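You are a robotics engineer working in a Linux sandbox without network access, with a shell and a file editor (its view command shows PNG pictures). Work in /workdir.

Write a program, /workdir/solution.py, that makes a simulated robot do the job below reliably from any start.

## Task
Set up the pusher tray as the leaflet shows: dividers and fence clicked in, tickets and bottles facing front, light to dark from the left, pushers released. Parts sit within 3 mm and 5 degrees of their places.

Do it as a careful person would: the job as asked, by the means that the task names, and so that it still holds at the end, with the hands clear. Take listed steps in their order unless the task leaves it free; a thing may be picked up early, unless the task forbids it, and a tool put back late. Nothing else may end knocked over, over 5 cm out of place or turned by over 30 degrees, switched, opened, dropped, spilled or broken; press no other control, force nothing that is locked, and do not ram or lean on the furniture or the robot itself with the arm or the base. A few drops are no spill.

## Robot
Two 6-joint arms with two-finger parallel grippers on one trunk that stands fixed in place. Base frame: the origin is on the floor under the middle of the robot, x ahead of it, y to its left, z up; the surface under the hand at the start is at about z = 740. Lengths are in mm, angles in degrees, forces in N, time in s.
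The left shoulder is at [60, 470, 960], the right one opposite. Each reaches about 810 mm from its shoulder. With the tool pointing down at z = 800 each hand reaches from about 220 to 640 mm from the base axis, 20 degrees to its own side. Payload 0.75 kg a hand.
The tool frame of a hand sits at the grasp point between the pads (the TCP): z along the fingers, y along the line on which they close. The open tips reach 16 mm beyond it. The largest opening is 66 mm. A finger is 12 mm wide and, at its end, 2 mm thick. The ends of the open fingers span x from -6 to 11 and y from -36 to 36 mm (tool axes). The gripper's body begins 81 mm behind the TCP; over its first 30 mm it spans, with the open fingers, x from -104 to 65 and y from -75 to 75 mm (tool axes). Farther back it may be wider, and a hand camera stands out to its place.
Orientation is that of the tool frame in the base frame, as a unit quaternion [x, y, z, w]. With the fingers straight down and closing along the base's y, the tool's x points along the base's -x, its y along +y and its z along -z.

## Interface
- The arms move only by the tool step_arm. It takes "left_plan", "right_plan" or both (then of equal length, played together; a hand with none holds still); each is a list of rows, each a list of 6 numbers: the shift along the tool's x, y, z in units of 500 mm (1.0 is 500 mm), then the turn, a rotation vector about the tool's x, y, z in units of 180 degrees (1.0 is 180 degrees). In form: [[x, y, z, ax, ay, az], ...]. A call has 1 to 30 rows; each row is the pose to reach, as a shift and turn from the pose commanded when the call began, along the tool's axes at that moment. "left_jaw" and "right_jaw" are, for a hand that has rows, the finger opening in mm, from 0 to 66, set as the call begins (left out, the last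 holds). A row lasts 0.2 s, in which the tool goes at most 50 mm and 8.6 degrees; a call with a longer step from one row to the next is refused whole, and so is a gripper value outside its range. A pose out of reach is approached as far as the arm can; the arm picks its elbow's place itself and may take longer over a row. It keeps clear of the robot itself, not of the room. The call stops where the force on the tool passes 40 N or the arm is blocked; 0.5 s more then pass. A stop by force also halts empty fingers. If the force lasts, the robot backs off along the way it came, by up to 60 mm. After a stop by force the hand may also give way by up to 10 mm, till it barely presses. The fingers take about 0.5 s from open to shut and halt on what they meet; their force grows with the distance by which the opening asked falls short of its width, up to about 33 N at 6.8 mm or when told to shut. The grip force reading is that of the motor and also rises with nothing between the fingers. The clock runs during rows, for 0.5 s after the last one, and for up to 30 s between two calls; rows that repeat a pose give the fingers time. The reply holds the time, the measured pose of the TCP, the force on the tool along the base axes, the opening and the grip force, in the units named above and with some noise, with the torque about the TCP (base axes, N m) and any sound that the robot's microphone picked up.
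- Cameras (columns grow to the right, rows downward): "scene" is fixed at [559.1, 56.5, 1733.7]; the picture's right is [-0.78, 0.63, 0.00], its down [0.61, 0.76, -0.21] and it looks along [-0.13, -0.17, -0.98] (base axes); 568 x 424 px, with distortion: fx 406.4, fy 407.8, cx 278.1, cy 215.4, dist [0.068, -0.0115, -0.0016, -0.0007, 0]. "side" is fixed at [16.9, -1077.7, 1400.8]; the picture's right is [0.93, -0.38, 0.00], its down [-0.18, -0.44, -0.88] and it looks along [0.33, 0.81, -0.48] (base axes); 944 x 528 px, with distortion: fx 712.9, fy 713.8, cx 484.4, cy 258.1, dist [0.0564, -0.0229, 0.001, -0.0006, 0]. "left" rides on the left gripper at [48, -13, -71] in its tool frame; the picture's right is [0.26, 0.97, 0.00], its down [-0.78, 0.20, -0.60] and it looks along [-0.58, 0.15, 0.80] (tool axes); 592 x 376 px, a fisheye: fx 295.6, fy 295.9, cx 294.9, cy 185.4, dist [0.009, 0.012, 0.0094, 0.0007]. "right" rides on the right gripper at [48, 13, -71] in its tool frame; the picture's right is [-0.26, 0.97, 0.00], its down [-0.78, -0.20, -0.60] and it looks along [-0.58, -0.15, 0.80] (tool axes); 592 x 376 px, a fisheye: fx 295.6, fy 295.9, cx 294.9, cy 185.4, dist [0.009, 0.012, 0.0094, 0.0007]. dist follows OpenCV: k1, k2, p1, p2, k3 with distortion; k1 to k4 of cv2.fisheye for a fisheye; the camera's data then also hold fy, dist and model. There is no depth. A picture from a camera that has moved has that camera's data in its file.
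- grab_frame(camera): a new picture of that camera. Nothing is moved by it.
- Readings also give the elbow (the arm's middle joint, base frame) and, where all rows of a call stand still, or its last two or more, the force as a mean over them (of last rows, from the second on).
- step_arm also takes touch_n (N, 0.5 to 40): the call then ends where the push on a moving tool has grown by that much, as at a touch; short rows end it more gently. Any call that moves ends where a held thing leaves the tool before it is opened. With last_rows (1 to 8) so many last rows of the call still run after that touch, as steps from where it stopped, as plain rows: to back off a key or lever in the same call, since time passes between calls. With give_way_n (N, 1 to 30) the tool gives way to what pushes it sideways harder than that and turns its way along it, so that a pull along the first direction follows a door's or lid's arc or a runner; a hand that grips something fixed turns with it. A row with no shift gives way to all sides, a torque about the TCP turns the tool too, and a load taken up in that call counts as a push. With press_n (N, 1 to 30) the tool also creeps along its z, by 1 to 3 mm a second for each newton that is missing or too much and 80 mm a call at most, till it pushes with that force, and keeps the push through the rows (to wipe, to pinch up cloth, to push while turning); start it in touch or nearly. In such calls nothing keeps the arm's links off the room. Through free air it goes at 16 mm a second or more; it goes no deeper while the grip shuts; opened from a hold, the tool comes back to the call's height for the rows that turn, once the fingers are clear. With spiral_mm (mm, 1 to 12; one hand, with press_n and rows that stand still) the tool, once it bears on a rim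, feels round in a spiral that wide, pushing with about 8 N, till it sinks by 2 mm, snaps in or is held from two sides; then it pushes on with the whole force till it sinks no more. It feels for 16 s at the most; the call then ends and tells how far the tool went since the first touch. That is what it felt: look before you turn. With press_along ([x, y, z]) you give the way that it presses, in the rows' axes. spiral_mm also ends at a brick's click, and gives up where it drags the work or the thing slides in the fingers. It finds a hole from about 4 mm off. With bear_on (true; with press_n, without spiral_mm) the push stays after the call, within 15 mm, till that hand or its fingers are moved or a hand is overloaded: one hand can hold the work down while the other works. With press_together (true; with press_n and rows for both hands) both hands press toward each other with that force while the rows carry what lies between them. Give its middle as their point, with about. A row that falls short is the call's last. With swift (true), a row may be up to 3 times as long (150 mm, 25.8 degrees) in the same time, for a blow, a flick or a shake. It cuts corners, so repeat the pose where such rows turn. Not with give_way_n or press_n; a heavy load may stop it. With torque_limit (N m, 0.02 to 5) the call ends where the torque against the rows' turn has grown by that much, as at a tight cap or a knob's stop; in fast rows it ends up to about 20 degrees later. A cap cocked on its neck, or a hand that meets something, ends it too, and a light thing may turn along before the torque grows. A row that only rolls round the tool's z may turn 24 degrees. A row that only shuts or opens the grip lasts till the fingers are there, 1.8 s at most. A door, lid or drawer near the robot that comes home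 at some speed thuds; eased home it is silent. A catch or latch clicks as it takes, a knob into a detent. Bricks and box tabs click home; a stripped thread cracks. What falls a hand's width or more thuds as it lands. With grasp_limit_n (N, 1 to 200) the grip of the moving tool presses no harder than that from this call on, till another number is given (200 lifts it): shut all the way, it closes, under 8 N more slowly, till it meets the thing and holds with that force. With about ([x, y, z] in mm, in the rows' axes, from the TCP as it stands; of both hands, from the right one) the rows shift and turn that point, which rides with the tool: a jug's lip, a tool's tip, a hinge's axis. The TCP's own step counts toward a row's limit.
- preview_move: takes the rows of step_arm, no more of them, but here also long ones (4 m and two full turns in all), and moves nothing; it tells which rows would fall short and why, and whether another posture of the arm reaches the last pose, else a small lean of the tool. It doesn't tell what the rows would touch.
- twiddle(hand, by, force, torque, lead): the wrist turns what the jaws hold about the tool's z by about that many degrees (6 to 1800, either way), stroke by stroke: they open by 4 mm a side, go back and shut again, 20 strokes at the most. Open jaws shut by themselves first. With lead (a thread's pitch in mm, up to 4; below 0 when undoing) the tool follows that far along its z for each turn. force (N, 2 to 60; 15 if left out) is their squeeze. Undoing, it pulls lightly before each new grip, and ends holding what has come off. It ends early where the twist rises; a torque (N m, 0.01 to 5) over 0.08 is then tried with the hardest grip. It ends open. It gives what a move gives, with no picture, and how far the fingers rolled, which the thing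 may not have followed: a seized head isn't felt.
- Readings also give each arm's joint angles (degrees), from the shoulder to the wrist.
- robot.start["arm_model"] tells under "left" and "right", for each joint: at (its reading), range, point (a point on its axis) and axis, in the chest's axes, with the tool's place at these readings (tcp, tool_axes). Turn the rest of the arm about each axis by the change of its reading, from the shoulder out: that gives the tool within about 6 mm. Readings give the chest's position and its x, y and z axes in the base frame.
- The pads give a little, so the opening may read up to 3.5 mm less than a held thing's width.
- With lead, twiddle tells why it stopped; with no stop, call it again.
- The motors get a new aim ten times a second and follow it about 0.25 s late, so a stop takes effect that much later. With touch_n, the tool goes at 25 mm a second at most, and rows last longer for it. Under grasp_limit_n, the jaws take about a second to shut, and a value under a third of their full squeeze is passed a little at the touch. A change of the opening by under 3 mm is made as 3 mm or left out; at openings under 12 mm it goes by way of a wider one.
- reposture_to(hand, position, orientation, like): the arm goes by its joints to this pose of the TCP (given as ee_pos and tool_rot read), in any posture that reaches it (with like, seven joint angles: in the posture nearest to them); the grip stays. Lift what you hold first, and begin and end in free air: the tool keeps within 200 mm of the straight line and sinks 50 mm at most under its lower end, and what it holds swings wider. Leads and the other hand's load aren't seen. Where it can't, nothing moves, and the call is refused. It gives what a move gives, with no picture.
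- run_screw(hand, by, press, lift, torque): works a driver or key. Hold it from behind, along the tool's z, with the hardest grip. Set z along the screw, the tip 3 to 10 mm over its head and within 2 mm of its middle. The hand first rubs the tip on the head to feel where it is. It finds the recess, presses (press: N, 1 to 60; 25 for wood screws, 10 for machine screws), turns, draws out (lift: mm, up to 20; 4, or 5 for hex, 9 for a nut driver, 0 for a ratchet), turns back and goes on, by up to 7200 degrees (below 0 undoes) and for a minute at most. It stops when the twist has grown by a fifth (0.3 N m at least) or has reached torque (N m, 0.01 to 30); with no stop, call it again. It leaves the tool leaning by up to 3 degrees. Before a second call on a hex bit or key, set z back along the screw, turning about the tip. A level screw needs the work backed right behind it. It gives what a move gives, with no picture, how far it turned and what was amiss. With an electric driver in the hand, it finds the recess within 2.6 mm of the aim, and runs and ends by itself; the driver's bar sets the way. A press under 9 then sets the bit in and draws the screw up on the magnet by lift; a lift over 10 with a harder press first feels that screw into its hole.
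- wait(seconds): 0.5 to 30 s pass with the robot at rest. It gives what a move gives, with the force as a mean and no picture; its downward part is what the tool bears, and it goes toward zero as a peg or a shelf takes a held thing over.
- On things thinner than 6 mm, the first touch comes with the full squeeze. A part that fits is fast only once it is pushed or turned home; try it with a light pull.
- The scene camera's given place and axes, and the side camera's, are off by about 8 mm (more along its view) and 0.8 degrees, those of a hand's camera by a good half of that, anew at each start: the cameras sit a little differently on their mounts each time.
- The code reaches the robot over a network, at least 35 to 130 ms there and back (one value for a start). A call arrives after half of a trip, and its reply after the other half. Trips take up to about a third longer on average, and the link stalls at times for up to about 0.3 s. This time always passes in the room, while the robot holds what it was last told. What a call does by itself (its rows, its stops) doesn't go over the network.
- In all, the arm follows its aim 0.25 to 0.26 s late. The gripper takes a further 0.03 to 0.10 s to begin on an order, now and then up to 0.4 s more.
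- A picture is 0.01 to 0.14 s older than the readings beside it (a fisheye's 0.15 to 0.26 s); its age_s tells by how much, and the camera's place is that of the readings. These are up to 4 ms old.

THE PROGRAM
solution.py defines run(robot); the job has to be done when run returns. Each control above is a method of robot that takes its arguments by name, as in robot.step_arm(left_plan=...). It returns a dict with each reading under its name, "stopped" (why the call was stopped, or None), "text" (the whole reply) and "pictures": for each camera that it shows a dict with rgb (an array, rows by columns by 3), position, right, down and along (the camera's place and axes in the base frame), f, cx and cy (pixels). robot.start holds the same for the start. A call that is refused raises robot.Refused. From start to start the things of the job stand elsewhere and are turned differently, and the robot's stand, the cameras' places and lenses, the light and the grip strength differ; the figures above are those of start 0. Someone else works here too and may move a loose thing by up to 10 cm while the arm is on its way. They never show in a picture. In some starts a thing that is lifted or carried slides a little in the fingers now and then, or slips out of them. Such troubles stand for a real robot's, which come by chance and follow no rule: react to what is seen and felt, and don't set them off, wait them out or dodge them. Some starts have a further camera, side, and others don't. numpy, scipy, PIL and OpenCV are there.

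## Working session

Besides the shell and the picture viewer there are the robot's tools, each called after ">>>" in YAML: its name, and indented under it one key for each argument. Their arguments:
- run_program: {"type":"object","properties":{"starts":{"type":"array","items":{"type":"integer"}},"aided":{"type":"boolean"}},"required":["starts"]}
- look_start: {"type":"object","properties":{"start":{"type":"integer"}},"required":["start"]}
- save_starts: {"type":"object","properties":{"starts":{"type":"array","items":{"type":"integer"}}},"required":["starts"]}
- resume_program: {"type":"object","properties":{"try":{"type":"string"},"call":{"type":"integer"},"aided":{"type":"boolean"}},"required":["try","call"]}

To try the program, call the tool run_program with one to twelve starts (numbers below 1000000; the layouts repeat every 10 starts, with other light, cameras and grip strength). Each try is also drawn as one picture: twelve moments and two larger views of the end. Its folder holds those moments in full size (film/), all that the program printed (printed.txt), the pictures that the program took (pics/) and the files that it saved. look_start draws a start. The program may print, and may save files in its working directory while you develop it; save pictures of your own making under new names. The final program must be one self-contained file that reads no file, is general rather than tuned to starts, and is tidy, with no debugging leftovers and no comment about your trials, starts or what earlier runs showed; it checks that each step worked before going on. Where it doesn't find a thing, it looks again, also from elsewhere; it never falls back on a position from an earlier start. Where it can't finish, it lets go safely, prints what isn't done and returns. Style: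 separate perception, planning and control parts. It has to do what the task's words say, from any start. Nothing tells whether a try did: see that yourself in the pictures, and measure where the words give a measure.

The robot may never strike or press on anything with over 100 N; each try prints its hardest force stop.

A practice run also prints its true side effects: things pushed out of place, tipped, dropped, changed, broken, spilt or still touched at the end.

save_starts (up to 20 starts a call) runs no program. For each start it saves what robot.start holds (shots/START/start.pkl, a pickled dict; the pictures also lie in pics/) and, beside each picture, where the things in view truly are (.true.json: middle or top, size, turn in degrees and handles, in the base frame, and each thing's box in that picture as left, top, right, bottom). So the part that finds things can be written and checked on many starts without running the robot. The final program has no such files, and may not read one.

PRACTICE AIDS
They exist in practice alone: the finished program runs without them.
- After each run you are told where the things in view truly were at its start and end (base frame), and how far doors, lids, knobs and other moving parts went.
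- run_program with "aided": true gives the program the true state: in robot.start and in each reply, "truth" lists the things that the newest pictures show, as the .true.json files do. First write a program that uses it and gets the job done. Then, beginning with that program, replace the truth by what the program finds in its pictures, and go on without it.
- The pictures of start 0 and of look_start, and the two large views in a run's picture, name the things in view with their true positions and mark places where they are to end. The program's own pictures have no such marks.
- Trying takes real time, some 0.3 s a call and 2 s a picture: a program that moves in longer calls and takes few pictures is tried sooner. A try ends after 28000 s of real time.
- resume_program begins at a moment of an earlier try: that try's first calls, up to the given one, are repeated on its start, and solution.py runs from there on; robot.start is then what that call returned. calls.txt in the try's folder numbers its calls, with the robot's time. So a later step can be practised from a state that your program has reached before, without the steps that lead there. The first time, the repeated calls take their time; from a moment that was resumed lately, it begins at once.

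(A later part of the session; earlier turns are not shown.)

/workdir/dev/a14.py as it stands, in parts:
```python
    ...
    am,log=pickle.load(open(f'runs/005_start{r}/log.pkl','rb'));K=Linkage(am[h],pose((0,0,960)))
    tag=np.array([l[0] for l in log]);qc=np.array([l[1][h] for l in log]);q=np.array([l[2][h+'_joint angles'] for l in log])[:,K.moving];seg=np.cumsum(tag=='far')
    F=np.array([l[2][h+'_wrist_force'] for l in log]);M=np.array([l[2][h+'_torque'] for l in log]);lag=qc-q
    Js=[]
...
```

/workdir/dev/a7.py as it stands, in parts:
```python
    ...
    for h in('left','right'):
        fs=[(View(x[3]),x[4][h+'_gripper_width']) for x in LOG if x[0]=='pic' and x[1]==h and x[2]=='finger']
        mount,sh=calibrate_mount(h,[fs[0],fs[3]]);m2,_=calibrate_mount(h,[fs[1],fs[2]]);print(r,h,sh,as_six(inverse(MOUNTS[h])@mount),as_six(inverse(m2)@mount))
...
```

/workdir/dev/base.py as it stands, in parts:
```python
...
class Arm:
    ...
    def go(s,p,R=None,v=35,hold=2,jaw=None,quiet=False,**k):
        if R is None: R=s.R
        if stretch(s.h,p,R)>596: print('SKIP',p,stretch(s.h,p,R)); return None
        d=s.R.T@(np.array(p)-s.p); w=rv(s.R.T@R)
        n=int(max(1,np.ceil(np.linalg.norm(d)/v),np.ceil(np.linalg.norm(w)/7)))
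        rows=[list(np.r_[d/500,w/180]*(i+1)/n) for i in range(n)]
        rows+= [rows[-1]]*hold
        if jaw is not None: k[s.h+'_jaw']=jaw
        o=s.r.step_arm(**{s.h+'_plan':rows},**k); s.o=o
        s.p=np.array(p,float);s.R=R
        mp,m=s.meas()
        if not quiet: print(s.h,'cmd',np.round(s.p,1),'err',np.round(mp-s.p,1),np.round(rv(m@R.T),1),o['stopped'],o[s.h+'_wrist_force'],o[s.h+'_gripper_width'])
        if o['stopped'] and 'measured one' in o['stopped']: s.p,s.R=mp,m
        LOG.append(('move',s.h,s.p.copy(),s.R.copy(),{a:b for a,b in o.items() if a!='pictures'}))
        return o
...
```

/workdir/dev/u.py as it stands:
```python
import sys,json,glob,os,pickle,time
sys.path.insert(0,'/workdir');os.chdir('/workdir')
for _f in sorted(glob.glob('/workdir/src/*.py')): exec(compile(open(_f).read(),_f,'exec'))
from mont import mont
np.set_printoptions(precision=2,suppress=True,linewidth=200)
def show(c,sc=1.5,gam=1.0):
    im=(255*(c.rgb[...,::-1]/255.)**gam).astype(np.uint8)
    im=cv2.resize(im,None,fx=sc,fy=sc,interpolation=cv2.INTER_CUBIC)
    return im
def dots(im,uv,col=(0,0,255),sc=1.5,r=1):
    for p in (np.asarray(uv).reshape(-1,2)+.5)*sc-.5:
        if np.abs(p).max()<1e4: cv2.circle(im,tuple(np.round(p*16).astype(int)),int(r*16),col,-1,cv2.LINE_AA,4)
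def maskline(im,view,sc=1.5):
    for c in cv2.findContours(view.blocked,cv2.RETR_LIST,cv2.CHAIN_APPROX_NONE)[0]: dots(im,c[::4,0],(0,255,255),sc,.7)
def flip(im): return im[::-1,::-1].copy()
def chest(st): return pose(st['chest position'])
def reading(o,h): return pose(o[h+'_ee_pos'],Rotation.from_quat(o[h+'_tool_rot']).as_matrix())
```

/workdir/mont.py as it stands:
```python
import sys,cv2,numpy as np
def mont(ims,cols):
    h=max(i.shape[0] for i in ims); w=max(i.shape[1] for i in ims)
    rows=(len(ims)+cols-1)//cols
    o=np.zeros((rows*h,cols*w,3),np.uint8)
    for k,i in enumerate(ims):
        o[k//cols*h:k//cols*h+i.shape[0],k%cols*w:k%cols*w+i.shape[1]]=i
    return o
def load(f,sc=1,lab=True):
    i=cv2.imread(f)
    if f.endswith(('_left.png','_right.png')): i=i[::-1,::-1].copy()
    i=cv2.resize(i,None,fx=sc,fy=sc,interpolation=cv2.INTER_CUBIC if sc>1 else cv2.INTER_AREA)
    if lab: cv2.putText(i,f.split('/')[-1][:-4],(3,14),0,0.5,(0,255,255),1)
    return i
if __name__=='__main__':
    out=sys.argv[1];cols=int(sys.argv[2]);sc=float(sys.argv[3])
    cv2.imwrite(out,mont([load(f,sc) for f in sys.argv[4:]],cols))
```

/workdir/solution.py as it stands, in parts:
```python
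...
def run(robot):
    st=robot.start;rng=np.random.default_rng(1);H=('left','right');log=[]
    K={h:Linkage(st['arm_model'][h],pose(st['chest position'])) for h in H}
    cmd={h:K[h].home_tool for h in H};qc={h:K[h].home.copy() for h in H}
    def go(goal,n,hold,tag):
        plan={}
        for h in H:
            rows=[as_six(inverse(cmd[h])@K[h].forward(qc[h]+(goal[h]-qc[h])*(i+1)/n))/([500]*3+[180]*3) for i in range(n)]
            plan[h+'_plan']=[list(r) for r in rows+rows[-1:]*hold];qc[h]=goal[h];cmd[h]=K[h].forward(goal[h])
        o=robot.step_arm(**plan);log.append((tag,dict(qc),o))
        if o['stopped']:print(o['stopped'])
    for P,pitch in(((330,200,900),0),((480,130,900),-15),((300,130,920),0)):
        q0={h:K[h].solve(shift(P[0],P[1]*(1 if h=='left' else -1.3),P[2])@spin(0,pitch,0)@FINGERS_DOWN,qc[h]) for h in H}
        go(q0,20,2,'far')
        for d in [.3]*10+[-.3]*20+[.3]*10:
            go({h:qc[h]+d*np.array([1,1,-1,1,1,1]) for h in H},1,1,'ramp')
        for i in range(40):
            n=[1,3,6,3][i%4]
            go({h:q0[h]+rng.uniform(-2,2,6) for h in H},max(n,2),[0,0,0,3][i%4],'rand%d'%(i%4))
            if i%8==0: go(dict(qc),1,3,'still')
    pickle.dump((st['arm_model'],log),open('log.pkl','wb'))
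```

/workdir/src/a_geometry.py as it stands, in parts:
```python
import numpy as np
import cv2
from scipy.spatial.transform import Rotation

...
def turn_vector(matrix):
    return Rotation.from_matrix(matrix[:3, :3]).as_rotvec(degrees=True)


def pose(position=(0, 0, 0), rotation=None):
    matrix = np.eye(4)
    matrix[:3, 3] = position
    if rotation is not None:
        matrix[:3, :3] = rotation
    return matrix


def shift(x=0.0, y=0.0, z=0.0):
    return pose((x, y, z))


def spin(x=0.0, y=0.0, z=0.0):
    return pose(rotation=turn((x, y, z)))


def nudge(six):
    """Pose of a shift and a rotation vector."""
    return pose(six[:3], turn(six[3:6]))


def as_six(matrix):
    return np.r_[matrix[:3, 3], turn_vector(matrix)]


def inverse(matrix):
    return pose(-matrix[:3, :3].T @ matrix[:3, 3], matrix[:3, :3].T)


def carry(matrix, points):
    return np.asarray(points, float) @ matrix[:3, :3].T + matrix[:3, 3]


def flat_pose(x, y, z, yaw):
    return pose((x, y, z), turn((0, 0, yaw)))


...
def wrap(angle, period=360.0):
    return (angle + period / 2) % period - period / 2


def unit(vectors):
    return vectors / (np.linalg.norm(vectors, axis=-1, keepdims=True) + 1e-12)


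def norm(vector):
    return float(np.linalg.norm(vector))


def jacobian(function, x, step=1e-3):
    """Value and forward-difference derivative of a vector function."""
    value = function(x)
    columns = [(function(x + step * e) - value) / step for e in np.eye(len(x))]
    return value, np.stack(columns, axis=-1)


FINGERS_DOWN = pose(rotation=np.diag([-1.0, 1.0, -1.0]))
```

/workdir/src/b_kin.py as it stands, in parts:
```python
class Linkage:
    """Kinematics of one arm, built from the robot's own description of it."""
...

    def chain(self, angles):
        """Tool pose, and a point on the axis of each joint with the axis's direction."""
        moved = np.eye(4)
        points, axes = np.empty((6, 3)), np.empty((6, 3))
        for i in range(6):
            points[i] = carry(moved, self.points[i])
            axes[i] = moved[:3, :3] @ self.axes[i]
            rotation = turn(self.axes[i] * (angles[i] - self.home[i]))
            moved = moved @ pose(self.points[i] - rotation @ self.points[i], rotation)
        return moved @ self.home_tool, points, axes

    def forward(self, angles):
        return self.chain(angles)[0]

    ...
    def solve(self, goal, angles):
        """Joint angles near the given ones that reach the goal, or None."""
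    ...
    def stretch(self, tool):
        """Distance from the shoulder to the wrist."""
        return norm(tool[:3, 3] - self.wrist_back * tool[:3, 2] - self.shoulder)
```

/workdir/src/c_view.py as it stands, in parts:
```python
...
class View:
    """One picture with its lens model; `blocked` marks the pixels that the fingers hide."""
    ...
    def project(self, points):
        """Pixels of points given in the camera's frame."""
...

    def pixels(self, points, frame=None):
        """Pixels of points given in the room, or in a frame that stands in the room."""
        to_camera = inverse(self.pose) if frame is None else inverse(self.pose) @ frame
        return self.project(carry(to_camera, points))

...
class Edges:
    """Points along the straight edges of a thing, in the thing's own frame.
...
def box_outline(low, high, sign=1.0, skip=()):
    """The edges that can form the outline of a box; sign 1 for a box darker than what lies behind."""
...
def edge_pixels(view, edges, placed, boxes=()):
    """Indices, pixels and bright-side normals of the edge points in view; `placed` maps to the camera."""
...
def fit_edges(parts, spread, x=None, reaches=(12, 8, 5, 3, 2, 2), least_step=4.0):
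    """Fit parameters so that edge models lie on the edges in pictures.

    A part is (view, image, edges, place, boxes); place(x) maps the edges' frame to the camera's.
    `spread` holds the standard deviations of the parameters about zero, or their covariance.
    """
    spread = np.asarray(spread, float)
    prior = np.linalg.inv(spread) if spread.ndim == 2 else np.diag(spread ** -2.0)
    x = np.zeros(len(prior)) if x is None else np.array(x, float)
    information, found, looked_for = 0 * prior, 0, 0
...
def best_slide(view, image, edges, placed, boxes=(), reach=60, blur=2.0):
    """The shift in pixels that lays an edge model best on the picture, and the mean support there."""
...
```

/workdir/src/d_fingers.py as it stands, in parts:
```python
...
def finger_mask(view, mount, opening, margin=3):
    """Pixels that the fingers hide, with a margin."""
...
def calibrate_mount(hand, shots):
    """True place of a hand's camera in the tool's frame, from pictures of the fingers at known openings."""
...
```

```bash
cd /workdir && python3 - <<'E'
s=open('src/a_geometry.py').read()
s=s.replace("import numpy as np\nimport cv2\n","import copy\n\nimport cv2\nimport numpy as np\n")
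open('src/a_geometry.py','w').write(s)
s=open('src/b_kin.py').read()
s=s.replace('''    def chain(self''','''    def with_errors(self, errors):
        """The same arm with joint offsets (6), longer links (2), a displaced tool (6) and base (6)."""
        other = copy.deepcopy(self)
        other.home = self.home - errors[0:6]
        for length, first, last, carried in ((errors[6], 1, 2, 2), (errors[7], 2, 4, 3)):
            growth = length * unit(self.points[last] - self.points[first])
            other.points[carried:] += growth
            other.home_tool[:3, 3] += growth
        base = pose(self.shoulder) @ nudge(errors[14:20]) @ pose(-self.shoulder)
        other.points, other.axes = carry(base, other.points), self.axes @ base[:3, :3].T
        other.home_tool = base @ other.home_tool @ nudge(errors[8:14])
        return other

    def chain(self''')
open('src/b_kin.py','w').write(s)
s=open('src/c_view.py').read()
s=s.replace('''    def pixels(self, points, frame=None):''','''    def rays(self, pixels):
        """Directions in the room along which the given pixels look."""
        wanted = (np.asarray(pixels, float) - self.centre) / self.focal
        flat = wanted.copy()
        for _ in range(10):
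            radius = np.linalg.norm(flat, axis=-1, keepdims=True) + 1e-9
            if self.fisheye:
                rays = np.concatenate([flat * np.sin(radius) / radius, np.cos(radius)], axis=-1)
            else:
                rays = unit(np.concatenate([flat, np.ones_like(radius)], axis=-1))
            flat += wanted - (self.project(1000 * rays) - self.centre) / self.focal
        return rays @ self.pose[:3, :3].T

    def on_level(self, pixels, height):
        """Points at a given height that the pixels show."""
        rays = self.rays(pixels)
        return self.pose[:3, 3] + rays * (height - self.pose[2, 3]) / np.minimum(rays[..., 2:], -1e-3)

    def pixels(self, points, frame=None):''')
open('src/c_view.py','w').write(s)
E
cat > src/e_things.py <<'E'


# ======================================================================================
# Perception: the shapes of the things
# ======================================================================================

TABLE = 740.0
UP = (0, 0, 1)


class Shape:
    """Edges of a kind of thing and the boxes that it fills, in a frame at the middle of its underside."""

    def __init__(self, edges, boxes, spacing=4.0):
        self.edges = Edges(edges, spacing)
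        self.boxes = [(np.array(low, float), np.array(high, float)) for low, high in boxes]

    def solids(self, frame=np.eye(4)):
        return [(frame, low, high) for low, high in self.boxes]


# The tray's x runs from its front to its back, its y to the left.
TRAY_HALF, TRAY_TOP = (108.8, 91.8), 18.0
LANES = (52.0, 0.0, -52.0)
PUSHER_FRONT, PUSHER_THICK, PUSHER_HALF, PUSHER_TOP = 74.2, 3.0, 14.9, 71.8


def tray_shape():
    (length, width), top = TRAY_HALF, TRAY_TOP
    edges = box_outline((-length, -width, 0), (length, width, top))
    edges.append(((-length, 5 - width, top), (-length, width - 5, top), (-1, 0, -1), [(-1, 0, 0)]))
    boxes = []
    for lane in LANES:
        for side in (1, -1):
            edges.append(((-63.8, lane + 4 * side, top), (71.2, lane + 4 * side, top), (0, -side, 0), [UP]))
        edges.append(((-64.8, lane - 3, top), (-64.8, lane + 3, top), (1, 0, 0), [UP]))
        low = np.array((PUSHER_FRONT, lane - PUSHER_HALF, top))
        high = np.array((PUSHER_FRONT + PUSHER_THICK, lane + PUSHER_HALF, PUSHER_TOP))
        edges += box_outline(low + (0, 0, 5), high, -1, skip=[(0, 0, -1)])
        boxes += [(low - (1, 1, 0), high + 1), (low - (0, 1, 0), (PUSHER_FRONT + 20, high[1] + 1, top + 12))]
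    return Shape(edges, boxes)


TRAY = tray_shape()


def locate(view, shape, guess, spread, boxes=(), slide=0, image=None):
    """Pose of a thing in the room from a guess; `spread` is the guess's doubt along the thing's axes."""
    image = view.grey if image is None else image
    placed = inverse(view.pose) @ guess
    boxes = shape.solids() + [(inverse(guess) @ frame, low, high) for frame, low, high in boxes]
    spread, x = np.array(spread, float), np.zeros(6)
    if slide:
        turns = np.arange(-2 * spread[5], 2.1 * spread[5], 3.0) if spread[5] > 1.5 else [0.0]
        slides = [best_slide(view, image, shape.edges, placed @ spin(z=angle), boxes, slide) for angle in turns]
        best = int(np.argmax([support for _, support in slides]))
        x[5] = turns[best]
        index, pixels, _ = edge_pixels(view, shape.edges, placed @ nudge(x), boxes)
        if len(index):
            points = shape.edges.points[index]
            for _ in range(3):
                miss, slopes = jacobian(lambda values: (view.project(carry(placed @ nudge(values), points))
                                                        - pixels - slides[best][0]).ravel(), x)
                weight = 1.0 / len(points)
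                x -= np.linalg.solve(weight * slopes.T @ slopes + np.diag(spread ** -2.0),
                                     weight * slopes.T @ miss + x / spread ** 2)
    fit = fit_edges([(view, image, shape.edges, lambda values: placed @ nudge(values), boxes)], spread, x)
    fit.pose = guess @ nudge(fit.x)
    return fit


ARM_ERROR_SPREAD = np.r_[2, 1.2, 1.2, 3.5, 3.5, 3, 3, 3, 1.2, 1.2, 3, 0.3, 0.3, 0.3, 2, 2, 2, 0.3, 0.3, 0.3]


def calibrate_arms(hands, sightings, tray):
    """Errors of the arms, and the tray's place, from sightings (hand, joint angles, tray in the tool's frame)."""
    count = len(ARM_ERROR_SPREAD)
    spread = np.r_[np.tile(ARM_ERROR_SPREAD, len(hands)), 30, 30, 10]
    noise = np.array([0.7, 0.7, 0.7, 0.25, 0.25, 0.25])

    def unpack(x):
        links = {hand: hand.read_links.with_errors(x[i * count:(i + 1) * count]) for i, hand in enumerate(hands)}
        return links, tray @ flat_pose(x[-3], x[-2], 0, x[-1])

    def misses(x):
        links, place = unpack(x)
        back = inverse(place)
        return np.concatenate([as_six(back @ links[hand].forward(angles) @ seen) / noise
                               for hand, angles, seen in sightings])

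    x = np.zeros(len(spread))
    for stage in range(4):
        miss, slopes = jacobian(misses, x)
        size = np.repeat((miss.reshape(-1, 6) ** 2).mean(axis=1), 6)
        weight = 1 / (1 + size / 4) if stage > 1 else np.ones(len(miss))
        x -= np.linalg.solve(slopes.T @ (slopes * weight[:, None]) + np.diag(spread ** -2.0),
                             slopes.T @ (miss * weight) + x / spread ** 2)
    return unpack(x) + (misses(x).reshape(-1, 6) * noise,)
E
cat > src/g_hand.py <<'E'


# ======================================================================================
# Control: moving one hand
# ======================================================================================

JOINT_STIFFNESS = np.array([1.0, 2.1, 2.1, 0.55, 0.55, 0.26])     # N m per degree
LONGEST_STRETCH = 584.0                                           # from the shoulder to the wrist
ROW_UNITS = np.array([500.0] * 3 + [180.0] * 3)


class Trouble(Exception):
    """A step did not work out."""


class Hand:
    """One arm with its gripper and camera. Poses are true ones, as far as the calibration knows.

    The joints are soft and have friction: each trails its command by a lag, which lies at one end
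    of a band while the joint moves. The commands given here lead the wanted angles by that lag.
    """

    def __init__(self, robot, side):
        self.robot, self.side = robot, side
        self.sign = 1 if side == "left" else -1
        self.read_links = Linkage(robot.start["arm_model"][side], pose(robot.start["chest position"]))
        self.links = self.read_links
        self.mount = MOUNTS[side]
        self.take(robot.start)
        self.commanded = self.angles.copy()
        self.mid_lag = np.zeros(6)
        self.heard = ""

    def take(self, reply):
        """Take over the readings of a reply."""
        angles = np.array(reply[self.side + "_joint angles"], float)[self.read_links.moving]
        tool, rates = self.read_links.rates(angles)
        miss = np.array(reply[self.side + "_ee_pos"]) - tool[:3, 3]
        self.angles = angles + rates[:3].T @ np.linalg.solve(rates[:3] @ rates[:3].T + 25 * np.eye(3), miss)
        self.opening = reply[self.side + "_gripper_width"]
        self.squeeze = reply[self.side + "_finger_force"]
        self.force = np.array(reply.get(self.side + "_mean force", reply[self.side + "_wrist_force"]))

    @property
    def tool(self):
        return self.links.forward(self.angles)

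    def play(self, angles):
        """Half the width of each joint's friction band."""
        points = self.read_links.chain(angles)[1]
        reach = norm((points[4] - points[1])[:2])
        return np.array([0.25, np.interp(reach, (350, 500, 560), (0.55, 0.77, 1.0)), 0.4, 0.11, 0.08, 0.22])

    def posture(self, goal, margin=0.0):
        """Joint angles for a pose of the tool, with the elbow up and the wrist bent down; None if there are none."""
        if self.links.stretch(goal) > LONGEST_STRETCH + 25:
            return None
        toward = goal[:3, 3] - self.links.wrist_back * goal[:3, 2] - self.links.shoulder
        seed = np.array([-self.sign * np.degrees(np.arctan2(toward[1], toward[0])), 25, 70, 0, 70, 0])
        seed[5] = turn_vector(inverse(self.links.forward(seed)) @ goal)[2] * self.roll_sense()
        angles = self.links.solve(goal, seed)
        if angles is None:
            return None
        angles = wrap(angles)
        return angles if self.allowed(angles, margin) else None

    def roll_sense(self):
        return np.sign(self.read_links.axes[5] @ self.read_links.home_tool[:3, 2])

    def allowed(self, angles, margin=0.0):
        low, high = self.read_links.limits.T
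        return bool((angles > low + 3).all() and (angles < high - 3).all()
                    and abs(angles[3]) < 100 and angles[4] > 12
                    and self.read_links.stretch(self.read_links.forward(angles)) < LONGEST_STRETCH - margin)

    def reaches(self, *goals, margin=0.0):
        return all(self.posture(goal, margin) is not None for goal in goals)

    def course(self, goals, pace):
        """Joint angles, one set for a row, that lead the tool along straight lines through the goals."""
        course, start = [], self.angles
        for goal in goals:
            end = self.posture(goal, -4.0)
            if end is None:
                raise Trouble("the %s hand cannot reach %s" % (self.side, np.round(goal[:3, 3])))
            first = self.links.forward(start)
            count = int(max(1, np.ceil(norm(goal[:3, 3] - first[:3, 3]) / pace),
                            np.ceil(np.abs(end - start).max() / min(7.0, 1.0 + pace / 4))))
            for part in np.arange(1, count + 1) / count:
                between = start + part * (end - start)
                straight = self.links.forward(between)
                straight[:3, 3] = first[:3, 3] + part * (goal[:3, 3] - first[:3, 3])
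                angles = self.links.solve(straight, between)
                course.append(angles if angles is not None and self.allowed(angles, -6.0) else between)
            start = end
        return course

    def send(self, commands, jaw=None, hold=1, **options):
        """Play joint commands as rows; tells why the arm was stopped, if it was."""
        aims, last = [], self.commanded
        for command in commands:
            step = as_six(inverse(self.read_links.forward(last)) @ self.read_links.forward(command))
            count = int(max(1, np.ceil(norm(step[:3]) / 46), np.ceil(norm(step[3:]) / 8.0)))
            aims += [last + (command - last) * part / count for part in range(1, count + 1)]
            last = command
        aims += [last] * hold
        self.heard = ""
        while aims:
            back = inverse(self.read_links.forward(self.commanded))
            steps = [as_six(back @ self.read_links.forward(aim)) for aim in aims[:30]]
            count = next((i for i, step in enumerate(steps) if i and norm(step[3:]) > 150), len(steps))
            options[self.side + "_plan"] = [(step / ROW_UNITS).tolist() for step in steps[:count]]
            if jaw is not None:
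                options[self.side + "_jaw"] = float(jaw)
            reply = self.robot.step_arm(**options)
            self.take(reply)
            self.heard += " ".join(str(value) for key, value in reply.items() if "sound" in key or "heard" in key)
            self.commanded, aims = aims[count - 1], aims[count:]
            if reply["stopped"]:
                if "measured one" in reply["text"]:
                    self.commanded = self.angles.copy()
                return reply["stopped"]
        return None

    def follow(self, course, jaw=None, hold=1, free=True, **options):
        """Lead the joints through a course of angles. `free` says that nothing else holds the tool back."""
        before, expected, command, commands = self.angles, self.angles, self.commanded, []
        sense = np.zeros(6)
        for angles in course:
            moving = np.abs(angles - expected) > 0.025
            sense = np.where(moving, np.sign(angles - expected), sense)
            command = np.where(moving, angles + self.mid_lag + sense * self.play(angles), command)
            expected = np.where(moving, angles, expected)
            commands.append(command)
        stopped = self.send(commands, jaw, hold, **options)
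        if free and not stopped:
            trust = np.where(np.abs(self.angles - before) > 3, 0.9, 0.5) * np.abs(sense)
            self.mid_lag += trust * (self.commanded - self.angles - sense * self.play(self.angles) - self.mid_lag)
        return stopped

    def move(self, *goals, pace=35.0, jaw=None, within=None, **options):
        """Go through the goals; with `within`, correct the last pose till it is that near (mm)."""
        stopped = self.follow(self.course(goals, pace), jaw, **options)
        for _ in range(6 if within else 0):
            if stopped or self.miss(goals[-1]) < within:
                break
            stopped = self.follow(self.course(goals[-1:], 10.0), **options)
        if stopped:
            raise Trouble("the %s arm was stopped: %s" % (self.side, stopped))

    def miss(self, goal):
        """How far the tool is off a pose, in mm; a degree counts as a mm."""
        return norm(as_six(inverse(goal) @ self.tool))

    def lean(self, force, goal=None, rows=3, **options):
        """Press with a force (base axes, N) on what the tool touches, from where it is or from a goal."""
        angles = self.angles if goal is None else self.links.solve(goal, self.angles)
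        torque = np.degrees(self.links.rates(angles)[1][:3].T @ force) / 1000
        command = angles + self.mid_lag + np.tanh(torque / 0.2) * self.play(angles) + torque / JOINT_STIFFNESS
        first = self.commanded
        return self.send([first + (command - first) * part / rows for part in range(1, rows + 1)], **options)

    def grip(self, opening, rows=3, **options):
        self.send([], opening, rows, **options)

    def settle_in(self, goal):
        """Go to a pose by the robot's own means, after which its commanded pose is known exactly."""
        angles = self.posture(goal)
        aim = self.read_links.forward(angles)
        like = np.zeros(7)
        like[self.read_links.moving] = angles
        self.take(self.robot.reposture_to(hand=self.side, position=aim[:3, 3].tolist(), like=like.tolist(),
                                          orientation=Rotation.from_matrix(aim[:3, :3]).as_quat().tolist()))
        self.commanded = angles

    def look(self):
        view = View(self.robot.grab_frame(camera=self.side)["pictures"][self.side])
        view.pose = self.tool @ self.mount
        view.blocked = finger_mask(view, self.mount, self.opening)
        return view
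E
cat > dev/rec.py <<'E'


import pickle, sys, traceback, zlib, base64
np.set_printoptions(precision=2,suppress=True,linewidth=200)
class Rec:
    def __init__(s,robot,n=0):
        s.r=robot;s.start=robot.start;s.Refused=robot.Refused;s.n=n;s.log=[];s.notes=[];s.truth=robot.start.get('truth');s.hands=[]
    def __getattr__(s,name):
        if name.startswith('__'): raise AttributeError(name)
        f=getattr(s.r,name)
        def g(**k):
            o=f(**k);s.n+=1;s.last=o
            if 'truth' in o: s.truth=o['truth']
            d={a:b for a,b in o.items() if a not in('pictures','text')}
            if name=='grab_frame':
                d['pic']={a:b for a,b in o['pictures'][k['camera']].items() if a!='rgb'}
                for h in s.hands:
                    if h.side==k['camera']: d.update(tool=h.tool,mount=h.mount,opening=h.opening,angles=h.angles)
            else: d.pop('truth',None)
            s.log.append((s.n,name,k,d))
            return o
        return g
    def note(s,tag,**k): s.notes.append((s.n,tag,k))
    def save(s): pickle.dump(({a:b for a,b in s.start.items() if a!='pictures'},s.log,s.notes),open('log.pkl','wb'))
def thing_pose(t): return flat_pose(t['centre'][0],t['centre'][1],t['foot_top_z'][0],t['yaw']+90)
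def run(robot):
    rec=Rec(robot)
    try: experiment(rec)
    except Exception: print(traceback.format_exc()[-1500:])
    rec.save()
E
cat > dev/common.py <<'E'


def P(*a): print(*[np.round(x,2) if isinstance(x,(np.ndarray,float)) else x for x in a])
def down(x,y,z,yaw=0.0,pitch=0.0,lean=0.0): return shift(x,y,z)@spin(z=yaw)@spin(lean,-pitch,0)@FINGERS_DOWN
def park(h): return down(330,h.sign*400,1060)
def tray_views(h,tray):
    s=h.sign;out=[]
    for x,y,z,yaw,pitch,lean in((-90,0,250,0,0,0),(-60,20,170,0,0,0),(-20,90,170,-45,0,0),(10,110,180,-80,-10,0),(-100,90,160,-20,15,-20),(-110,20,160,0,15,0),(-70,-30,170,30,0,-15),(-20,10,170,0,-22,0),(-60,30,150,0,0,-20),(-120,60,230,-20,0,0)):
        T=tray@down(x,s*y,z,s*yaw,pitch,s*lean)
        if h.reaches(T,margin=10): out.append(T)
    return out
def setup(rb,sides=('left','right')):
    H=[Hand(rb,s) for s in('left','right')];rb.hands=H
    tray=thing_pose([t for t in rb.start['truth'] if t['name']=='pusher tray'][0]);tray0=tray
    for h in H:
        h.settle_in(down(450,h.sign*330,1130,0,60));P(h.side,'lag',h.commanded-h.angles)
        h.grip(66);a=(h.look(),h.opening);h.grip(30);b=(h.look(),h.opening)
        h.mount,sh=calibrate_mount(h.side,[a,b]);h.move(park(h),jaw=66);P('mount',sh)
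    S=[];used=[]
    for h in H:
        if h.side not in sides: continue
        used.append(h);shs=[]
        for i,T in enumerate(tray_views(h,tray)):
            h.move(T);v=h.look();f=locate(v,TRAY,tray,(20,20,15,5,5,4) if i<2 else (6,6,6,2,2,2),slide=70 if i<2 else 30);shs.append(round(f.share,2))
            if f.share>.6:
                S.append((h,h.angles,inverse(h.tool)@f.pose));links,tray,res=calibrate_arms(used,S,tray0)
                for k in used:k.links=links[k]
        h.move(park(h));P(h.side,shs)
    P('res',np.sqrt((res**2).mean(0)),'tray vs truth',as_six(inverse(tray0)@tray))
    return H[0],H[1],tray,tray@inverse(tray0)
def check(rb,tag,state):
    for h in rb.hands:h.robot=None
    rb.note('check '+tag,state=pickle.dumps([[h.__dict__|{'read_links':h.read_links.__dict__,'links':h.links.__dict__} for h in rb.hands],state]))
    for h in rb.hands:h.robot=rb
    P('check',tag,rb.n)
def restore(rb):
    n,b=RESUME;hs,state=pickle.loads(base64.b64decode(b));rb.n=n;rb.hands=[]
    for d in hs:
        h=Hand.__new__(Hand);h.__dict__.update(d);h.robot=rb
        for k in('links','read_links'):
            l=Linkage.__new__(Linkage);l.__dict__.update(d[k]);setattr(h,k,l)
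        rb.hands.append(h)
    return rb.hands[0],rb.hands[1],state
E
cat > build.py <<'E'
import sys,glob,pickle,base64
src=''.join(open(f).read() for f in sorted(glob.glob('/workdir/src/*.py')))
if len(sys.argv)>1:
    src+=open('/workdir/dev/rec.py').read()+open('/workdir/dev/common.py').read()+open(sys.argv[1]).read()
    if len(sys.argv)>2:
        notes=pickle.load(open(f'/workdir/runs/{sys.argv[2]}/log.pkl','rb'))[2]
        n,_,k=[x for x in notes if x[1]=='check '+sys.argv[3]][-1]
        src+=f'\nRESUME=({n},{base64.b64encode(k["state"])!r})\n';print('resume at',n)
compile(src,'s','exec');open('/workdir/solution.py','w').write(src)
E
cat > dev/e1.py <<'E'
def experiment(rb):
    L,R,tray,W=setup(rb)
    check(rb,'cal',(tray,W))
    L.move(down(380,150,980));L.look()
    for t in rb.truth: P(t['name'],t['centre'],t['size'],t['yaw'])
    D=sorted([W@thing_pose(t) for t in rb.truth if t['name']=='lane divider'],key=lambda T:T[1,3])
    d=D[0];L.move(d@down(-30,0,130),within=1);L.look()
    L.move(d@down(0,0,75),within=.5,jaw=40);L.look();P(L.miss(d@down(0,0,75)))
    L.move(d@down(0,0,38),pace=8,within=.5);L.look();P(L.miss(d@down(0,0,38)))
    L.grip(0,6);P(L.opening,L.squeeze);L.look()
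    L.move(d@down(0,0,100),pace=10);P(L.opening,L.squeeze);L.look()
    g=tray@shift(17,78,18)
    L.move(g@down(0,0,120));L.look()
    L.move(g@down(0,0,60),pace=10,within=.5);L.look()
    check(rb,'over',(tray,W))
    for p in ((-10,-70,130,90,20),(-60,-60,130,50,10)):
        T=tray@down(*p)
        if R.reaches(T): R.move(tray@down(p[0],p[1]-60,200,p[3],p[4]),T);R.look()
E
python3 - <<'E'
exec(open('/workdir/dev/u.py').read());exec(open('/workdir/dev/common.py').read())
class F: pass
for s in(0,7,2):
  rb=F();rb.start=pickle.load(open(f'shots/{s}/start.pkl','rb'));t=json.load(open(glob.glob(f'shots/{s}/pics/*scene*.true.json')[0]))['things'][0]
  tray=flat_pose(*t['centre'][:2],740,t['yaw']+90)
  for side in('left','right'):
    h=Hand(rb,side);print(h.angles,h.posture(h.tool),h.posture(down(450,h.sign*330,1130,0,60)),len(tray_views(h,tray)),[h.posture(down(400,h.sign*200,900,a)) is not None for a in range(-180,180,30)])
E
python3 build.py dev/e1.py
```

```text
[54.42 29.21 53.7   0.01 98.39 54.2 ] [54.42 29.21 53.7   0.01 98.39 54.2 ] [ 32.84 -18.69 115.07 -48.41  38.87  59.11] 5 [True, True, True, True, True, True, True, True, True, True, True, True]
[39.18  1.99 84.79  0.09 94.5  39.  ] [39.18  1.99 84.79  0.09 94.5  39.  ] [ 32.78 -18.72 115.1  -48.36  38.84  59.03] 10 [True, True, True, True, True, True, True, True, True, True, True, True]
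[ 57.3   51.33  15.21   0.1  114.99  56.9 ] None [ 32.86 -18.68 115.06 -48.41  38.89  59.12] 1 [True, True, True, True, True, True, True, True, True, True, True, True]
[ 25.47  -6.81 112.08  -0.02  75.8   25.3 ] [ 25.47  -6.81 112.08  -0.02  75.8   25.3 ] [ 32.77 -18.72 115.11 -48.35  38.83  59.04] 9 [True, True, True, True, True, True, True, True, True, True, True, True]
[54.52 28.7  65.83  0.11 86.63 54.3 ] [54.52 28.7  65.83  0.11 86.63 54.3 ] [ 32.87 -18.69 115.07 -48.42  38.91  59.13] 5 [True, True, True, True, True, True, True, True, True, True, True, True]
[22.98 10.93 88.8   0.09 81.48 22.9 ] [22.98 10.93 88.8   0.09 81.48 22.9 ] [ 32.79 -18.74 115.12 -48.35  38.85  59.04] 9 [True, True, True, True, True, True, True, True, True, True, True, True]
```

```bash
cd /workdir && python3 - <<'E'
s=open('dev/common.py').read()
a=s.index('def tray_views');b=s.index('def setup')
s=s[:a]+'''def aimed(hand,target,distance,bearing,slant,roll=0.0):
    sight=pose(target)@spin(z=bearing)@spin(y=-slant)@FINGERS_DOWN@spin(z=roll)
    return sight@shift(z=-distance)@spin(y=20)@pose(-hand.mount[:3,3])
def tray_views(h,tray,count=9):
    target=carry(tray,(0,0,TRAY_TOP));t=target-h.links.shoulder;b0=np.degrees(np.arctan2(t[1],t[0]));C=[]
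    for b in(-40,-20,0,20,40):
        for sl in(8,25,42):
            for d in(230,290):
                for roll in(-70,-35,0,35,70):
                    T=aimed(h,target,d,b0+b,sl,roll)
                    q=h.posture(T,15) if T[2,3]>885 and T[0,3]<520 and -T[2,2]>.8 and T[0,2]>-.25 else None
                    if q is not None and q[4]>30:C.append((T,q))
    Q=np.array([q for _,q in C])*(2,1,1,1,1,.6)
    ch=[int(np.argmin(np.linalg.norm(Q-Q.mean(0),axis=1)))]
    while len(ch)<count: ch.append(int(np.linalg.norm(Q[:,None]-Q[ch],axis=2).min(1).argmax()))
    o=ch[:1];ch=ch[1:]
    while ch: o.append(ch.pop(int(np.linalg.norm(Q[ch]-Q[o[-1]],axis=1).argmin())))
    return [C[i][0] for i in o]
'''+s[b:]
open('dev/common.py','w').write(s)
exec(open('/workdir/dev/u.py').read());exec(open('/workdir/dev/common.py').read())
class F: pass
for s in(0,7):
  rb=F();rb.start=pickle.load(open(f'shots/{s}/start.pkl','rb'));t=json.load(open(glob.glob(f'shots/{s}/pics/*scene*.true.json')[0]))['things'][0]
  tray=flat_pose(*t['centre'][:2],740,t['yaw']+90)
  for side in('left','right'):
    h=Hand(rb,side);t0=time.time();V=tray_views(h,tray);print(time.time()-t0)
    v=View(rb.start['pictures'][side])
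    for T in V: v.pose=T@h.mount;print(T[:3,3],T[:3,2],h.posture(T),v.pixels(carry(tray,(0,0,18))))
E
python3 build.py dev/e1.py
```

```text
0.11903738975524902
[338.87  34.02 925.83] [ 0.19 -0.32 -0.93] [57.17 20.97 90.08  0.83 47.   -2.12] [268.55  96.43]
[303.4   21.65 918.5 ] [ 0.2  -0.42 -0.89] [60.99 17.79 98.32  2.26 36.31 51.43] [268.55  96.43]
[312.62 -25.95 943.81] [ 0.17 -0.4  -0.9 ] [ 62.34  25.24  80.66   2.54  48.46 108.08] [268.55  96.43]
[324.53 -31.63 949.92] [ 0.07 -0.23 -0.97] [61.22 35.03 60.29  2.97 70.92 74.25] [268.55  96.43]
[370.12   0.89 949.92] [-0.09 -0.22 -0.97] [52.23 39.62 52.17 12.35 81.4  24.77] [268.55  96.43]
[423.3   41.96 925.83] [-0.06 -0.37 -0.93] [ 43.4   35.24  66.23  19.54  66.89 -61.34] [268.55  96.43]
[387.86  -6.06 953.82] [ 0.27 -0.34 -0.9 ] [  56.25   29.07   72.36   -2.93   52.97 -107.2 ] [268.55  96.43]
[355.73 -47.24 899.44] [ 0.43 -0.08 -0.9 ] [ 67.19  43.32  57.82 -23.33  65.77 -50.27] [268.55  96.43]
[277.21 -40.54 928.17] [ 0.46  0.05 -0.89] [ 76.48  40.19  58.55 -27.96  78.91  31.78] [268.55  96.43]
0.16120028495788574
[ 373.86 -118.88  900.13] [ 0.06  0.07 -1.  ] [48.12 23.69 88.16  0.15 63.19 -1.71] [321.33  96.35]
[ 396.99 -106.86  964.34] [-0.24  0.01 -0.97] [43.   36.92 54.24 10.37 98.61 28.11] [321.33  96.35]
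[ 363.21 -107.49  962.3 ] [-0.04  0.32 -0.95] [43.81 16.42 88.96 16.7  64.11 96.76] [321.33  96.35]
[ 266.71 -122.24  918.56] [ 0.38  0.26 -0.89] [ 66.09   2.01 120.73 -24.4   35.67 104.34] [321.33  96.35]
[273.2  -96.49 928.23] [ 0.45 -0.12 -0.89] [ 72.7   16.82  97.75 -30.11  67.51  44.41] [321.33  96.35]
[ 312.88 -168.53  928.23] [ 0.42  0.19 -0.89] [ 57.27  -0.75 121.98 -24.26  37.51  -6.67] [321.33  96.35]
[ 324.46 -192.43  918.56] [ 0.12  0.45 -0.89] [ 38.04  -0.92 124.39  27.45  37.02  -0.22] [321.33  96.35]
[ 389.58 -198.21  928.23] [ 0.2   0.42 -0.89] [  32.93    4.9   114.8    23.     38.59 -102.96] [321.33  96.35]
[376.36 -87.83 965.59] [ 0.32  0.01 -0.95] [ 56.39  20.87  81.52 -16.46  67.17 -97.03] [321.33  96.35]
0.06124281883239746
[405.8   23.66 925.83] [ 0.22 -0.3  -0.93] [52.05 29.81 75.58  0.7  52.66 -1.84] [268.55  96.43]
[433.28  32.35 928.17] [ 0.31 -0.35 -0.89] [ 49.76  28.71  78.64  -0.86  45.03 -54.14] [268.55  96.43]
[474.89  37.61 928.17] [ 0.17 -0.43 -0.89] [ 42.28  35.3   67.28  14.8   53.19 -88.42] [268.55  96.43]
[458.26 -11.75 953.82] [ 0.3  -0.31 -0.9 ] [  51.19   40.25   52.95   -2.76   61.22 -107.44] [268.55  96.43]
[452.94  49.37 918.5 ] [-0.07 -0.46 -0.89] [ 38.99  37.69  64.93  26.19  65.01 -12.44] [268.55  96.43]
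[371.62   8.08 918.5 ] [ 0.24 -0.4  -0.89] [55.49 26.   85.12  2.19 41.31 51.4 ] [268.55  96.43]
[385.17 -38.47 943.81] [ 0.21 -0.38 -0.9 ] [ 56.73  35.08  64.03   2.49  55.27 108.04] [268.55  96.43]
[352.02 -41.92 925.83] [ 0.36 -0.09 -0.93] [ 66.08  41.42  55.18 -18.34  70.58  56.7 ] [268.55  96.43]
[367.5  -17.6  928.17] [ 0.46 -0.07 -0.89] [ 65.52  36.69  64.82 -25.45  64.93   9.34] [268.55  96.43]
0.1464393138885498
[ 446.47 -121.64  900.13] [ 0.06  0.06 -1.  ] [41.96 33.1  72.31  0.13 69.65 -1.51] [321.33  96.35]
[ 448.   -118.46  962.3 ] [-0.11  0.3  -0.95] [35.32 31.03 65.66 18.54 79.01 77.69] [321.33  96.35]
[ 417.79 -131.53  889.24] [ 0.14  0.41 -0.9 ] [ 37.82  20.13 100.3   21.97  39.8   65.7 ] [321.33  96.35]
[ 339.6  -113.18  918.56] [ 0.41  0.22 -0.89] [ 57.61   9.88 110.09 -21.76  37.49  99.68] [321.33  96.35]
[348.89 -88.3  928.23] [ 0.43 -0.17 -0.89] [ 63.99  24.91  84.94 -29.37  70.51  39.86] [321.33  96.35]
[ 380.39 -164.27  928.23] [ 0.44  0.15 -0.89] [ 49.93   7.51 111.29 -22.52  39.4   -9.52] [321.33  96.35]
[ 453.36 -202.21  928.23] [ 0.24  0.4  -0.89] [ 28.7   12.83 103.72  20.51  40.83 -98.43] [321.33  96.35]
[ 476.25 -215.67  918.56] [-0.15  0.44 -0.89] [ 20.46  27.98  81.79  29.22  71.66 -41.92] [321.33  96.35]
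[452.38 -91.05 965.59] [ 0.32 -0.02 -0.95] [ 49.42  31.17  64.8  -15.69  73.17 -99.56] [321.33  96.35]
```

>>> run_program:
  starts: [0]
  aided: true

```text
start 0: the program ran to its end; ended at 112 s after 77 calls; force stops 0; side effects: pt divider2 is still touched; picture: runs/006_start0/film.png
truly, at the start (base frame, mm): pusher tray middle [392.0, -78.0, 749.0], turned -89.0 degrees; ivory price ticket middle [304.0, 185.0, 766.0], turned -102.0 degrees; flat ivory foundation bottle middle [321.0, -238.0, 787.0], turned -72.0 degrees; flat ivory foundation bottle middle [421.0, -391.0, 787.0], turned -77.0 degrees; flat ivory foundation bottle middle [468.0, -303.0, 787.0], turned -112.0 degrees; tan price ticket middle [290.0, 117.0, 766.0], turned -102.0 degrees; flat tan foundation bottle middle [316.0, -303.0, 787.0], turned -100.0 degrees; flat tan foundation bottle middle [377.0, -241.0, 787.0], turned -86.0 degrees; flat tan foundation bottle middle [591.0, -313.0, 787.0], turned -78.0 degrees; cocoa price ticket middle [319.0, 254.0, 766.0], turned -102.0 degrees; flat cocoa foundation bottle middle [332.0, -377.0, 787.0], turned -74.0 degrees; flat cocoa foundation bottle middle [380.0, -310.0, 787.0], turned -77.0 degrees; flat cocoa foundation bottle middle [554.0, -189.0, 787.0], turned -91.0 degrees; lane divider middle [514.0, 277.0, 759.0], turned -67.0 degrees; lane divider middle [507.0, 207.0, 759.0], turned -84.0 degrees; lane divider middle [492.0, 149.0, 759.0], turned -95.0 degrees
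truly, at the end (base frame, mm): pusher tray middle [392.0, -78.0, 749.0], turned -89.0 degrees; ivory price ticket middle [304.0, 185.0, 766.0], turned -102.0 degrees; flat ivory foundation bottle middle [321.0, -238.0, 787.0], turned -72.0 degrees; flat ivory foundation bottle middle [421.0, -391.0, 787.0], turned -77.0 degrees; flat ivory foundation bottle middle [468.0, -303.0, 787.0], turned -112.0 degrees; tan price ticket middle [290.0, 117.0, 766.0], turned -102.0 degrees; flat tan foundation bottle middle [316.0, -303.0, 787.0], turned -100.0 degrees; flat tan foundation bottle middle [377.0, -241.0, 787.0], turned -86.0 degrees; flat tan foundation bottle middle [591.0, -313.0, 787.0], turned -78.0 degrees; cocoa price ticket middle [319.0, 254.0, 766.0], turned -102.0 degrees; flat cocoa foundation bottle middle [332.0, -377.0, 787.0], turned -74.0 degrees; flat cocoa foundation bottle middle [380.0, -310.0, 787.0], turned -77.0 degrees; flat cocoa foundation bottle middle [554.0, -189.0, 787.0], turned -91.0 degrees; lane divider middle [514.0, 277.0, 759.0], turned -67.0 degrees; lane divider middle [507.0, 207.0, 759.0], turned -84.0 degrees; lane divider middle [492.0, 146.0, 822.0], turned -95.0 degrees
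left lag [-0.5  -1.28  0.08 -0.41 -0.71  0.11]
mount 0.0
right lag [-0.22 -1.14  0.09 -0.86 -0.46  0.53]
mount 0.0
left [0.92, 0.87, 0.96, 0.97, 0.96, 0.94, 0.94, 0.93, 0.86]
right [0.93, 0.82, 0.89, 0.9, 0.99, 0.86, 0.84, 0.93, 0.95]
res [0.65 0.56 0.45 0.1  0.12 0.09] tray vs truth [9.24 6.41 0.   0.   0.   1.07]
check cal 51
pusher tray [392.0, -78.0, 749.0] [184.0, 218.0, 18.0] -89.0
ivory price ticket [304.0, 185.0, 766.0] [42.0, 4.0, 42.0] -102.0
flat ivory foundation bottle [321.0, -238.0, 787.0] [45.0, 26.0, 94.0] -72.0
flat ivory foundation bottle [421.0, -391.0, 787.0] [45.0, 26.0, 94.0] -77.0
flat ivory foundation bottle [468.0, -303.0, 787.0] [45.0, 26.0, 94.0] -112.0
tan price ticket [290.0, 117.0, 766.0] [42.0, 4.0, 42.0] -102.0
flat tan foundation bottle [316.0, -303.0, 787.0] [45.0, 26.0, 94.0] -100.0
flat tan foundation bottle [377.0, -241.0, 787.0] [45.0, 26.0, 94.0] -86.0
flat tan foundation bottle [591.0, -313.0, 787.0] [45.0, 26.0, 94.0] -78.0
cocoa price ticket [319.0, 254.0, 766.0] [42.0, 4.0, 42.0] -102.0
flat cocoa foundation bottle [332.0, -377.0, 787.0] [45.0, 26.0, 94.0] -74.0
flat cocoa foundation bottle [380.0, -310.0, 787.0] [45.0, 26.0, 94.0] -77.0
flat cocoa foundation bottle [554.0, -189.0, 787.0] [45.0, 26.0, 94.0] -91.0
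lane divider [514.0, 277.0, 759.0] [10.0, 160.0, 38.0] -67.0
lane divider [507.0, 207.0, 759.0] [10.0, 160.0, 38.0] -84.0
lane divider [492.0, 149.0, 759.0] [10.0, 160.0, 38.0] -95.0
3.17
1.03
1.8 33.4
1.8 32.5
Traceback (most recent call last):
  File "solution.py", line 740, in run
    try: experiment(rec)
         ~~~~~~~~~~^^^^^
  File "solution.py", line 810, in experiment
    L.move(g@down(0,0,120));L.look()
    ~~~~~~^^^^^^^^^^^^^^^^^
  File "solution.py", line 675, in move
    stopped = self.follow(self.course(goals, pace), jaw, **options)
                          ~~~~~~~~~~~^^^^^^^^^^^^^
  File "solution.py", line 617, in course
    raise Trouble("the %s hand cannot reach %s" % (self.side, np.round(goal[:3, 3])))
<run_path>.Trouble: the left hand cannot reach [415.   7. 878.]
```

```bash
cd /workdir && cat >> dev/u.py <<'E'
def load(run):
    global START,LOG,NOTES,RUN
    RUN=glob.glob(f'runs/{run}*')[0] if not os.path.isdir(f'runs/{run}') else f'runs/{run}'
    START,LOG,NOTES=pickle.load(open(RUN+'/log.pkl','rb'));return LOG
def pics(): return [(n,k['camera']) for n,name,k,d in LOG if name=='grab_frame']
def view(n):
    _,_,k,d=[x for x in LOG if x[0]==n][0]
    v=View(dict(d['pic'],rgb=cv2.imread(f'{RUN}/pics/{n:03d}_{k["camera"]}.png')[...,::-1]));v.d=d;v.n=n;v.side=k['camera']
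    if 'tool' in d: v.tool=d['tool'];v.mount=d['mount'];v.pose=d['tool']@d['mount'];v.blocked=finger_mask(v,d['mount'],d['opening'])
    return v
def lab(im,t): cv2.putText(im,str(t),(3,14),0,0.5,(0,255,255),1);return im
def sheet(ns,cols=3,sc=1,out='v/a.png',gam=1.0):
    cv2.imwrite(out,mont([lab(flip(show(view(n),sc,gam)) if view(n).side in('left','right') else show(view(n),sc,gam),n) for n in ns],cols))
def moves(a,b,h='left'):
    K=Linkage(START['arm_model'][h],chest(START))
    for n,name,k,d in LOG:
        if a<=n<=b and name=='step_arm' and h+'_plan' in k:
            print(n,len(k[h+'_plan']),np.array(k[h+'_plan'][-1])*ROW_UNITS,'pos',d[h+'_ee_pos'],'q',np.array(d[h+'_joint angles'])[K.moving],'F',d.get(h+'_mean force',d[h+'_wrist_force']),d[h+'_gripper_width'],d['stopped'] or '',{a:b for a,b in d.items() if not a.startswith(('left_','right_','chest','time','stopped','left joints','right joints'))} or '')
E
python3 - <<'E'
exec(open('/workdir/dev/u.py').read())
load('006');print(pics());moves(52,80);sheet([n for n,_ in pics()][-6:],3)
E
```

```text
[(3, 'left'), (5, 'left'), (9, 'right'), (11, 'right'), (14, 'left'), (16, 'left'), (18, 'left'), (20, 'left'), (22, 'left'), (24, 'left'), (26, 'left'), (28, 'left'), (30, 'left'), (33, 'right'), (35, 'right'), (37, 'right'), (39, 'right'), (41, 'right'), (43, 'right'), (45, 'right'), (47, 'right'), (49, 'right'), (53, 'left'), (57, 'left'), (65, 'left'), (73, 'left'), (75, 'left'), (77, 'left')]
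52 9 [ -40.36 -247.85  109.83   -0.39    4.1    -0.24] pos [373.0, 137.1, 968.8] q [45.  20.5 79.5  4.1 79.9 44.2] F [-6.5, 7.7, -2.7] 66.0  
54 5 [-97.59  20.12 101.13   0.2   -1.51   3.46] pos [463.2, 148.3, 862.5] q [37.2 37.6 71.7  3.8 70.1 32.5] F [-8.8, 6.6, 0.1] 66.0  
55 2 [  4.46  -4.77 -12.69   0.62  -0.88   0.22] pos [462.4, 147.7, 864.1] q [37.3 37.5 71.6  3.8 70.3 32.5] F [5.6, -3.8, -2.9] 66.0  
56 2 [-0.1  -0.28 -0.44  0.08 -0.13  0.  ] pos [462.4, 147.6, 864.4] q [37.3 37.5 71.6  3.8 70.3 32.5] F [5.7, -3.5, -3.4] 66.0  
58 3 [-33.89   8.11  65.96  -0.51   0.44  -0.29] pos [492.0, 146.3, 809.7] q [35.6 46.5 65.9  3.7 66.6 30.7] F [-9.4, 7.0, 1.5] 40.0  
59 2 [-0.12 -0.99 -0.46  0.04  0.35 -0.55] pos [493.7, 145.3, 810.3] q [35.6 46.8 65.2  3.7 66.8 30.8] F [-9.8, 6.6, 0.8] 40.0  
60 2 [ 0.43  0.04 -0.04 -0.03  0.15 -0.02] pos [493.4, 145.4, 810.6] q [35.6 46.9 64.8  3.7 67.4 30.9] F [-10.1, 7.6, 1.2] 40.0  
61 2 [ -0.27  -1.35 -13.24   0.69  -1.01   0.48] pos [493.7, 145.0, 811.5] q [35.6 46.9 64.8  3.7 67.4 31. ] F [11.0, -7.8, -3.7] 40.0  
62 2 [0.42 0.12 0.57 0.03 0.04 0.08] pos [493.7, 145.0, 811.6] q [35.6 46.8 64.8  3.7 67.4 31. ] F [9.9, -7.9, -3.2] 40.0  
63 2 [0.43 0.14 0.76 0.02 0.05 0.07] pos [492.8, 145.5, 809.7] q [35.6 46.8 65.3  3.8 67.  30.5] F [11.7, -8.6, -3.5] 40.0  
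64 2 [-3.23 -2.37 -4.26  0.35 -0.54 -0.53] pos [494.1, 144.0, 813.0] q [35.6 46.7 64.8  3.9 67.3 30.6] F [-1.0, 0.5, -3.4] 40.0  
66 6 [ 7.81 10.85 58.33 -1.65  1.98 -0.48] pos [492.3, 145.7, 770.6] q [35.6 50.7 65.9  3.9 63.  30.6] F [-1.1, 1.2, 3.5] 40.0  
67 2 [ -5.5   -4.75 -20.1    1.16  -1.91   0.05] pos [493.8, 144.6, 775.8] q [35.6 50.1 66.1  4.  62.7 30.6] F [9.5, -7.5, -4.5] 40.0  
68 2 [ 1.77  2.51 14.54 -0.8   1.09 -0.13] pos [493.7, 145.8, 773.1] q [35.6 50.4 65.9  3.7 62.8 30.8] F [-9.8, 7.2, 2.3] 40.0  
69 2 [ -0.32  -2.16 -13.69   0.77  -0.74  -0.06] pos [493.2, 146.0, 773.5] q [35.6 50.2 66.3  3.8 62.6 30.8] F [10.4, -8.5, -4.8] 40.0  
70 2 [ 3.24 -2.6  13.76 -0.52  0.84  0.44] pos [492.9, 144.6, 772.2] q [35.7 50.4 66.1  3.8 62.5 31. ] F [-8.4, 7.3, 3.2] 40.0  
71 2 [ -7.41   0.17 -18.28   0.95  -1.52   0.  ] pos [494.1, 143.6, 774.9] q [35.7 50.4 65.5  3.9 63.  30.9] F [0.7, -2.0, -5.2] 40.0  
72 2 [ 3.56  3.91  4.38 -0.57  0.52  0.04] pos [492.4, 145.1, 773.4] q [35.6 50.  66.5  4.  62.3 30.6] F [9.1, -8.4, -4.0] 40.0  
74 6 [0. 0. 0. 0. 0. 0.] pos [492.0, 146.9, 774.3] q [35.6 50.  66.4  3.8 62.9 30.8] F [1.44, -1.87, -0.85] 1.8  
76 8 [  1.08 -10.25 -65.43   0.46  -0.27   0.93] pos [492.7, 145.3, 837.0] q [35.5 44.5 64.2  3.9 70.2 30.8] F [2.9, -1.4, -4.4] 1.8  [ WARN:0@0.295] global loadsave.cpp:275 findDecoder imread_('runs/006_start0/pics/053_left.png'): can't open/read file: check file path/integrity
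Traceback (most recent call last):
  File "<stdin>", line 2, in <module>
  File "<string>", line 30, in sheet
  File "<string>", line 25, in view
TypeError: 'NoneType' object is not subscriptable
```

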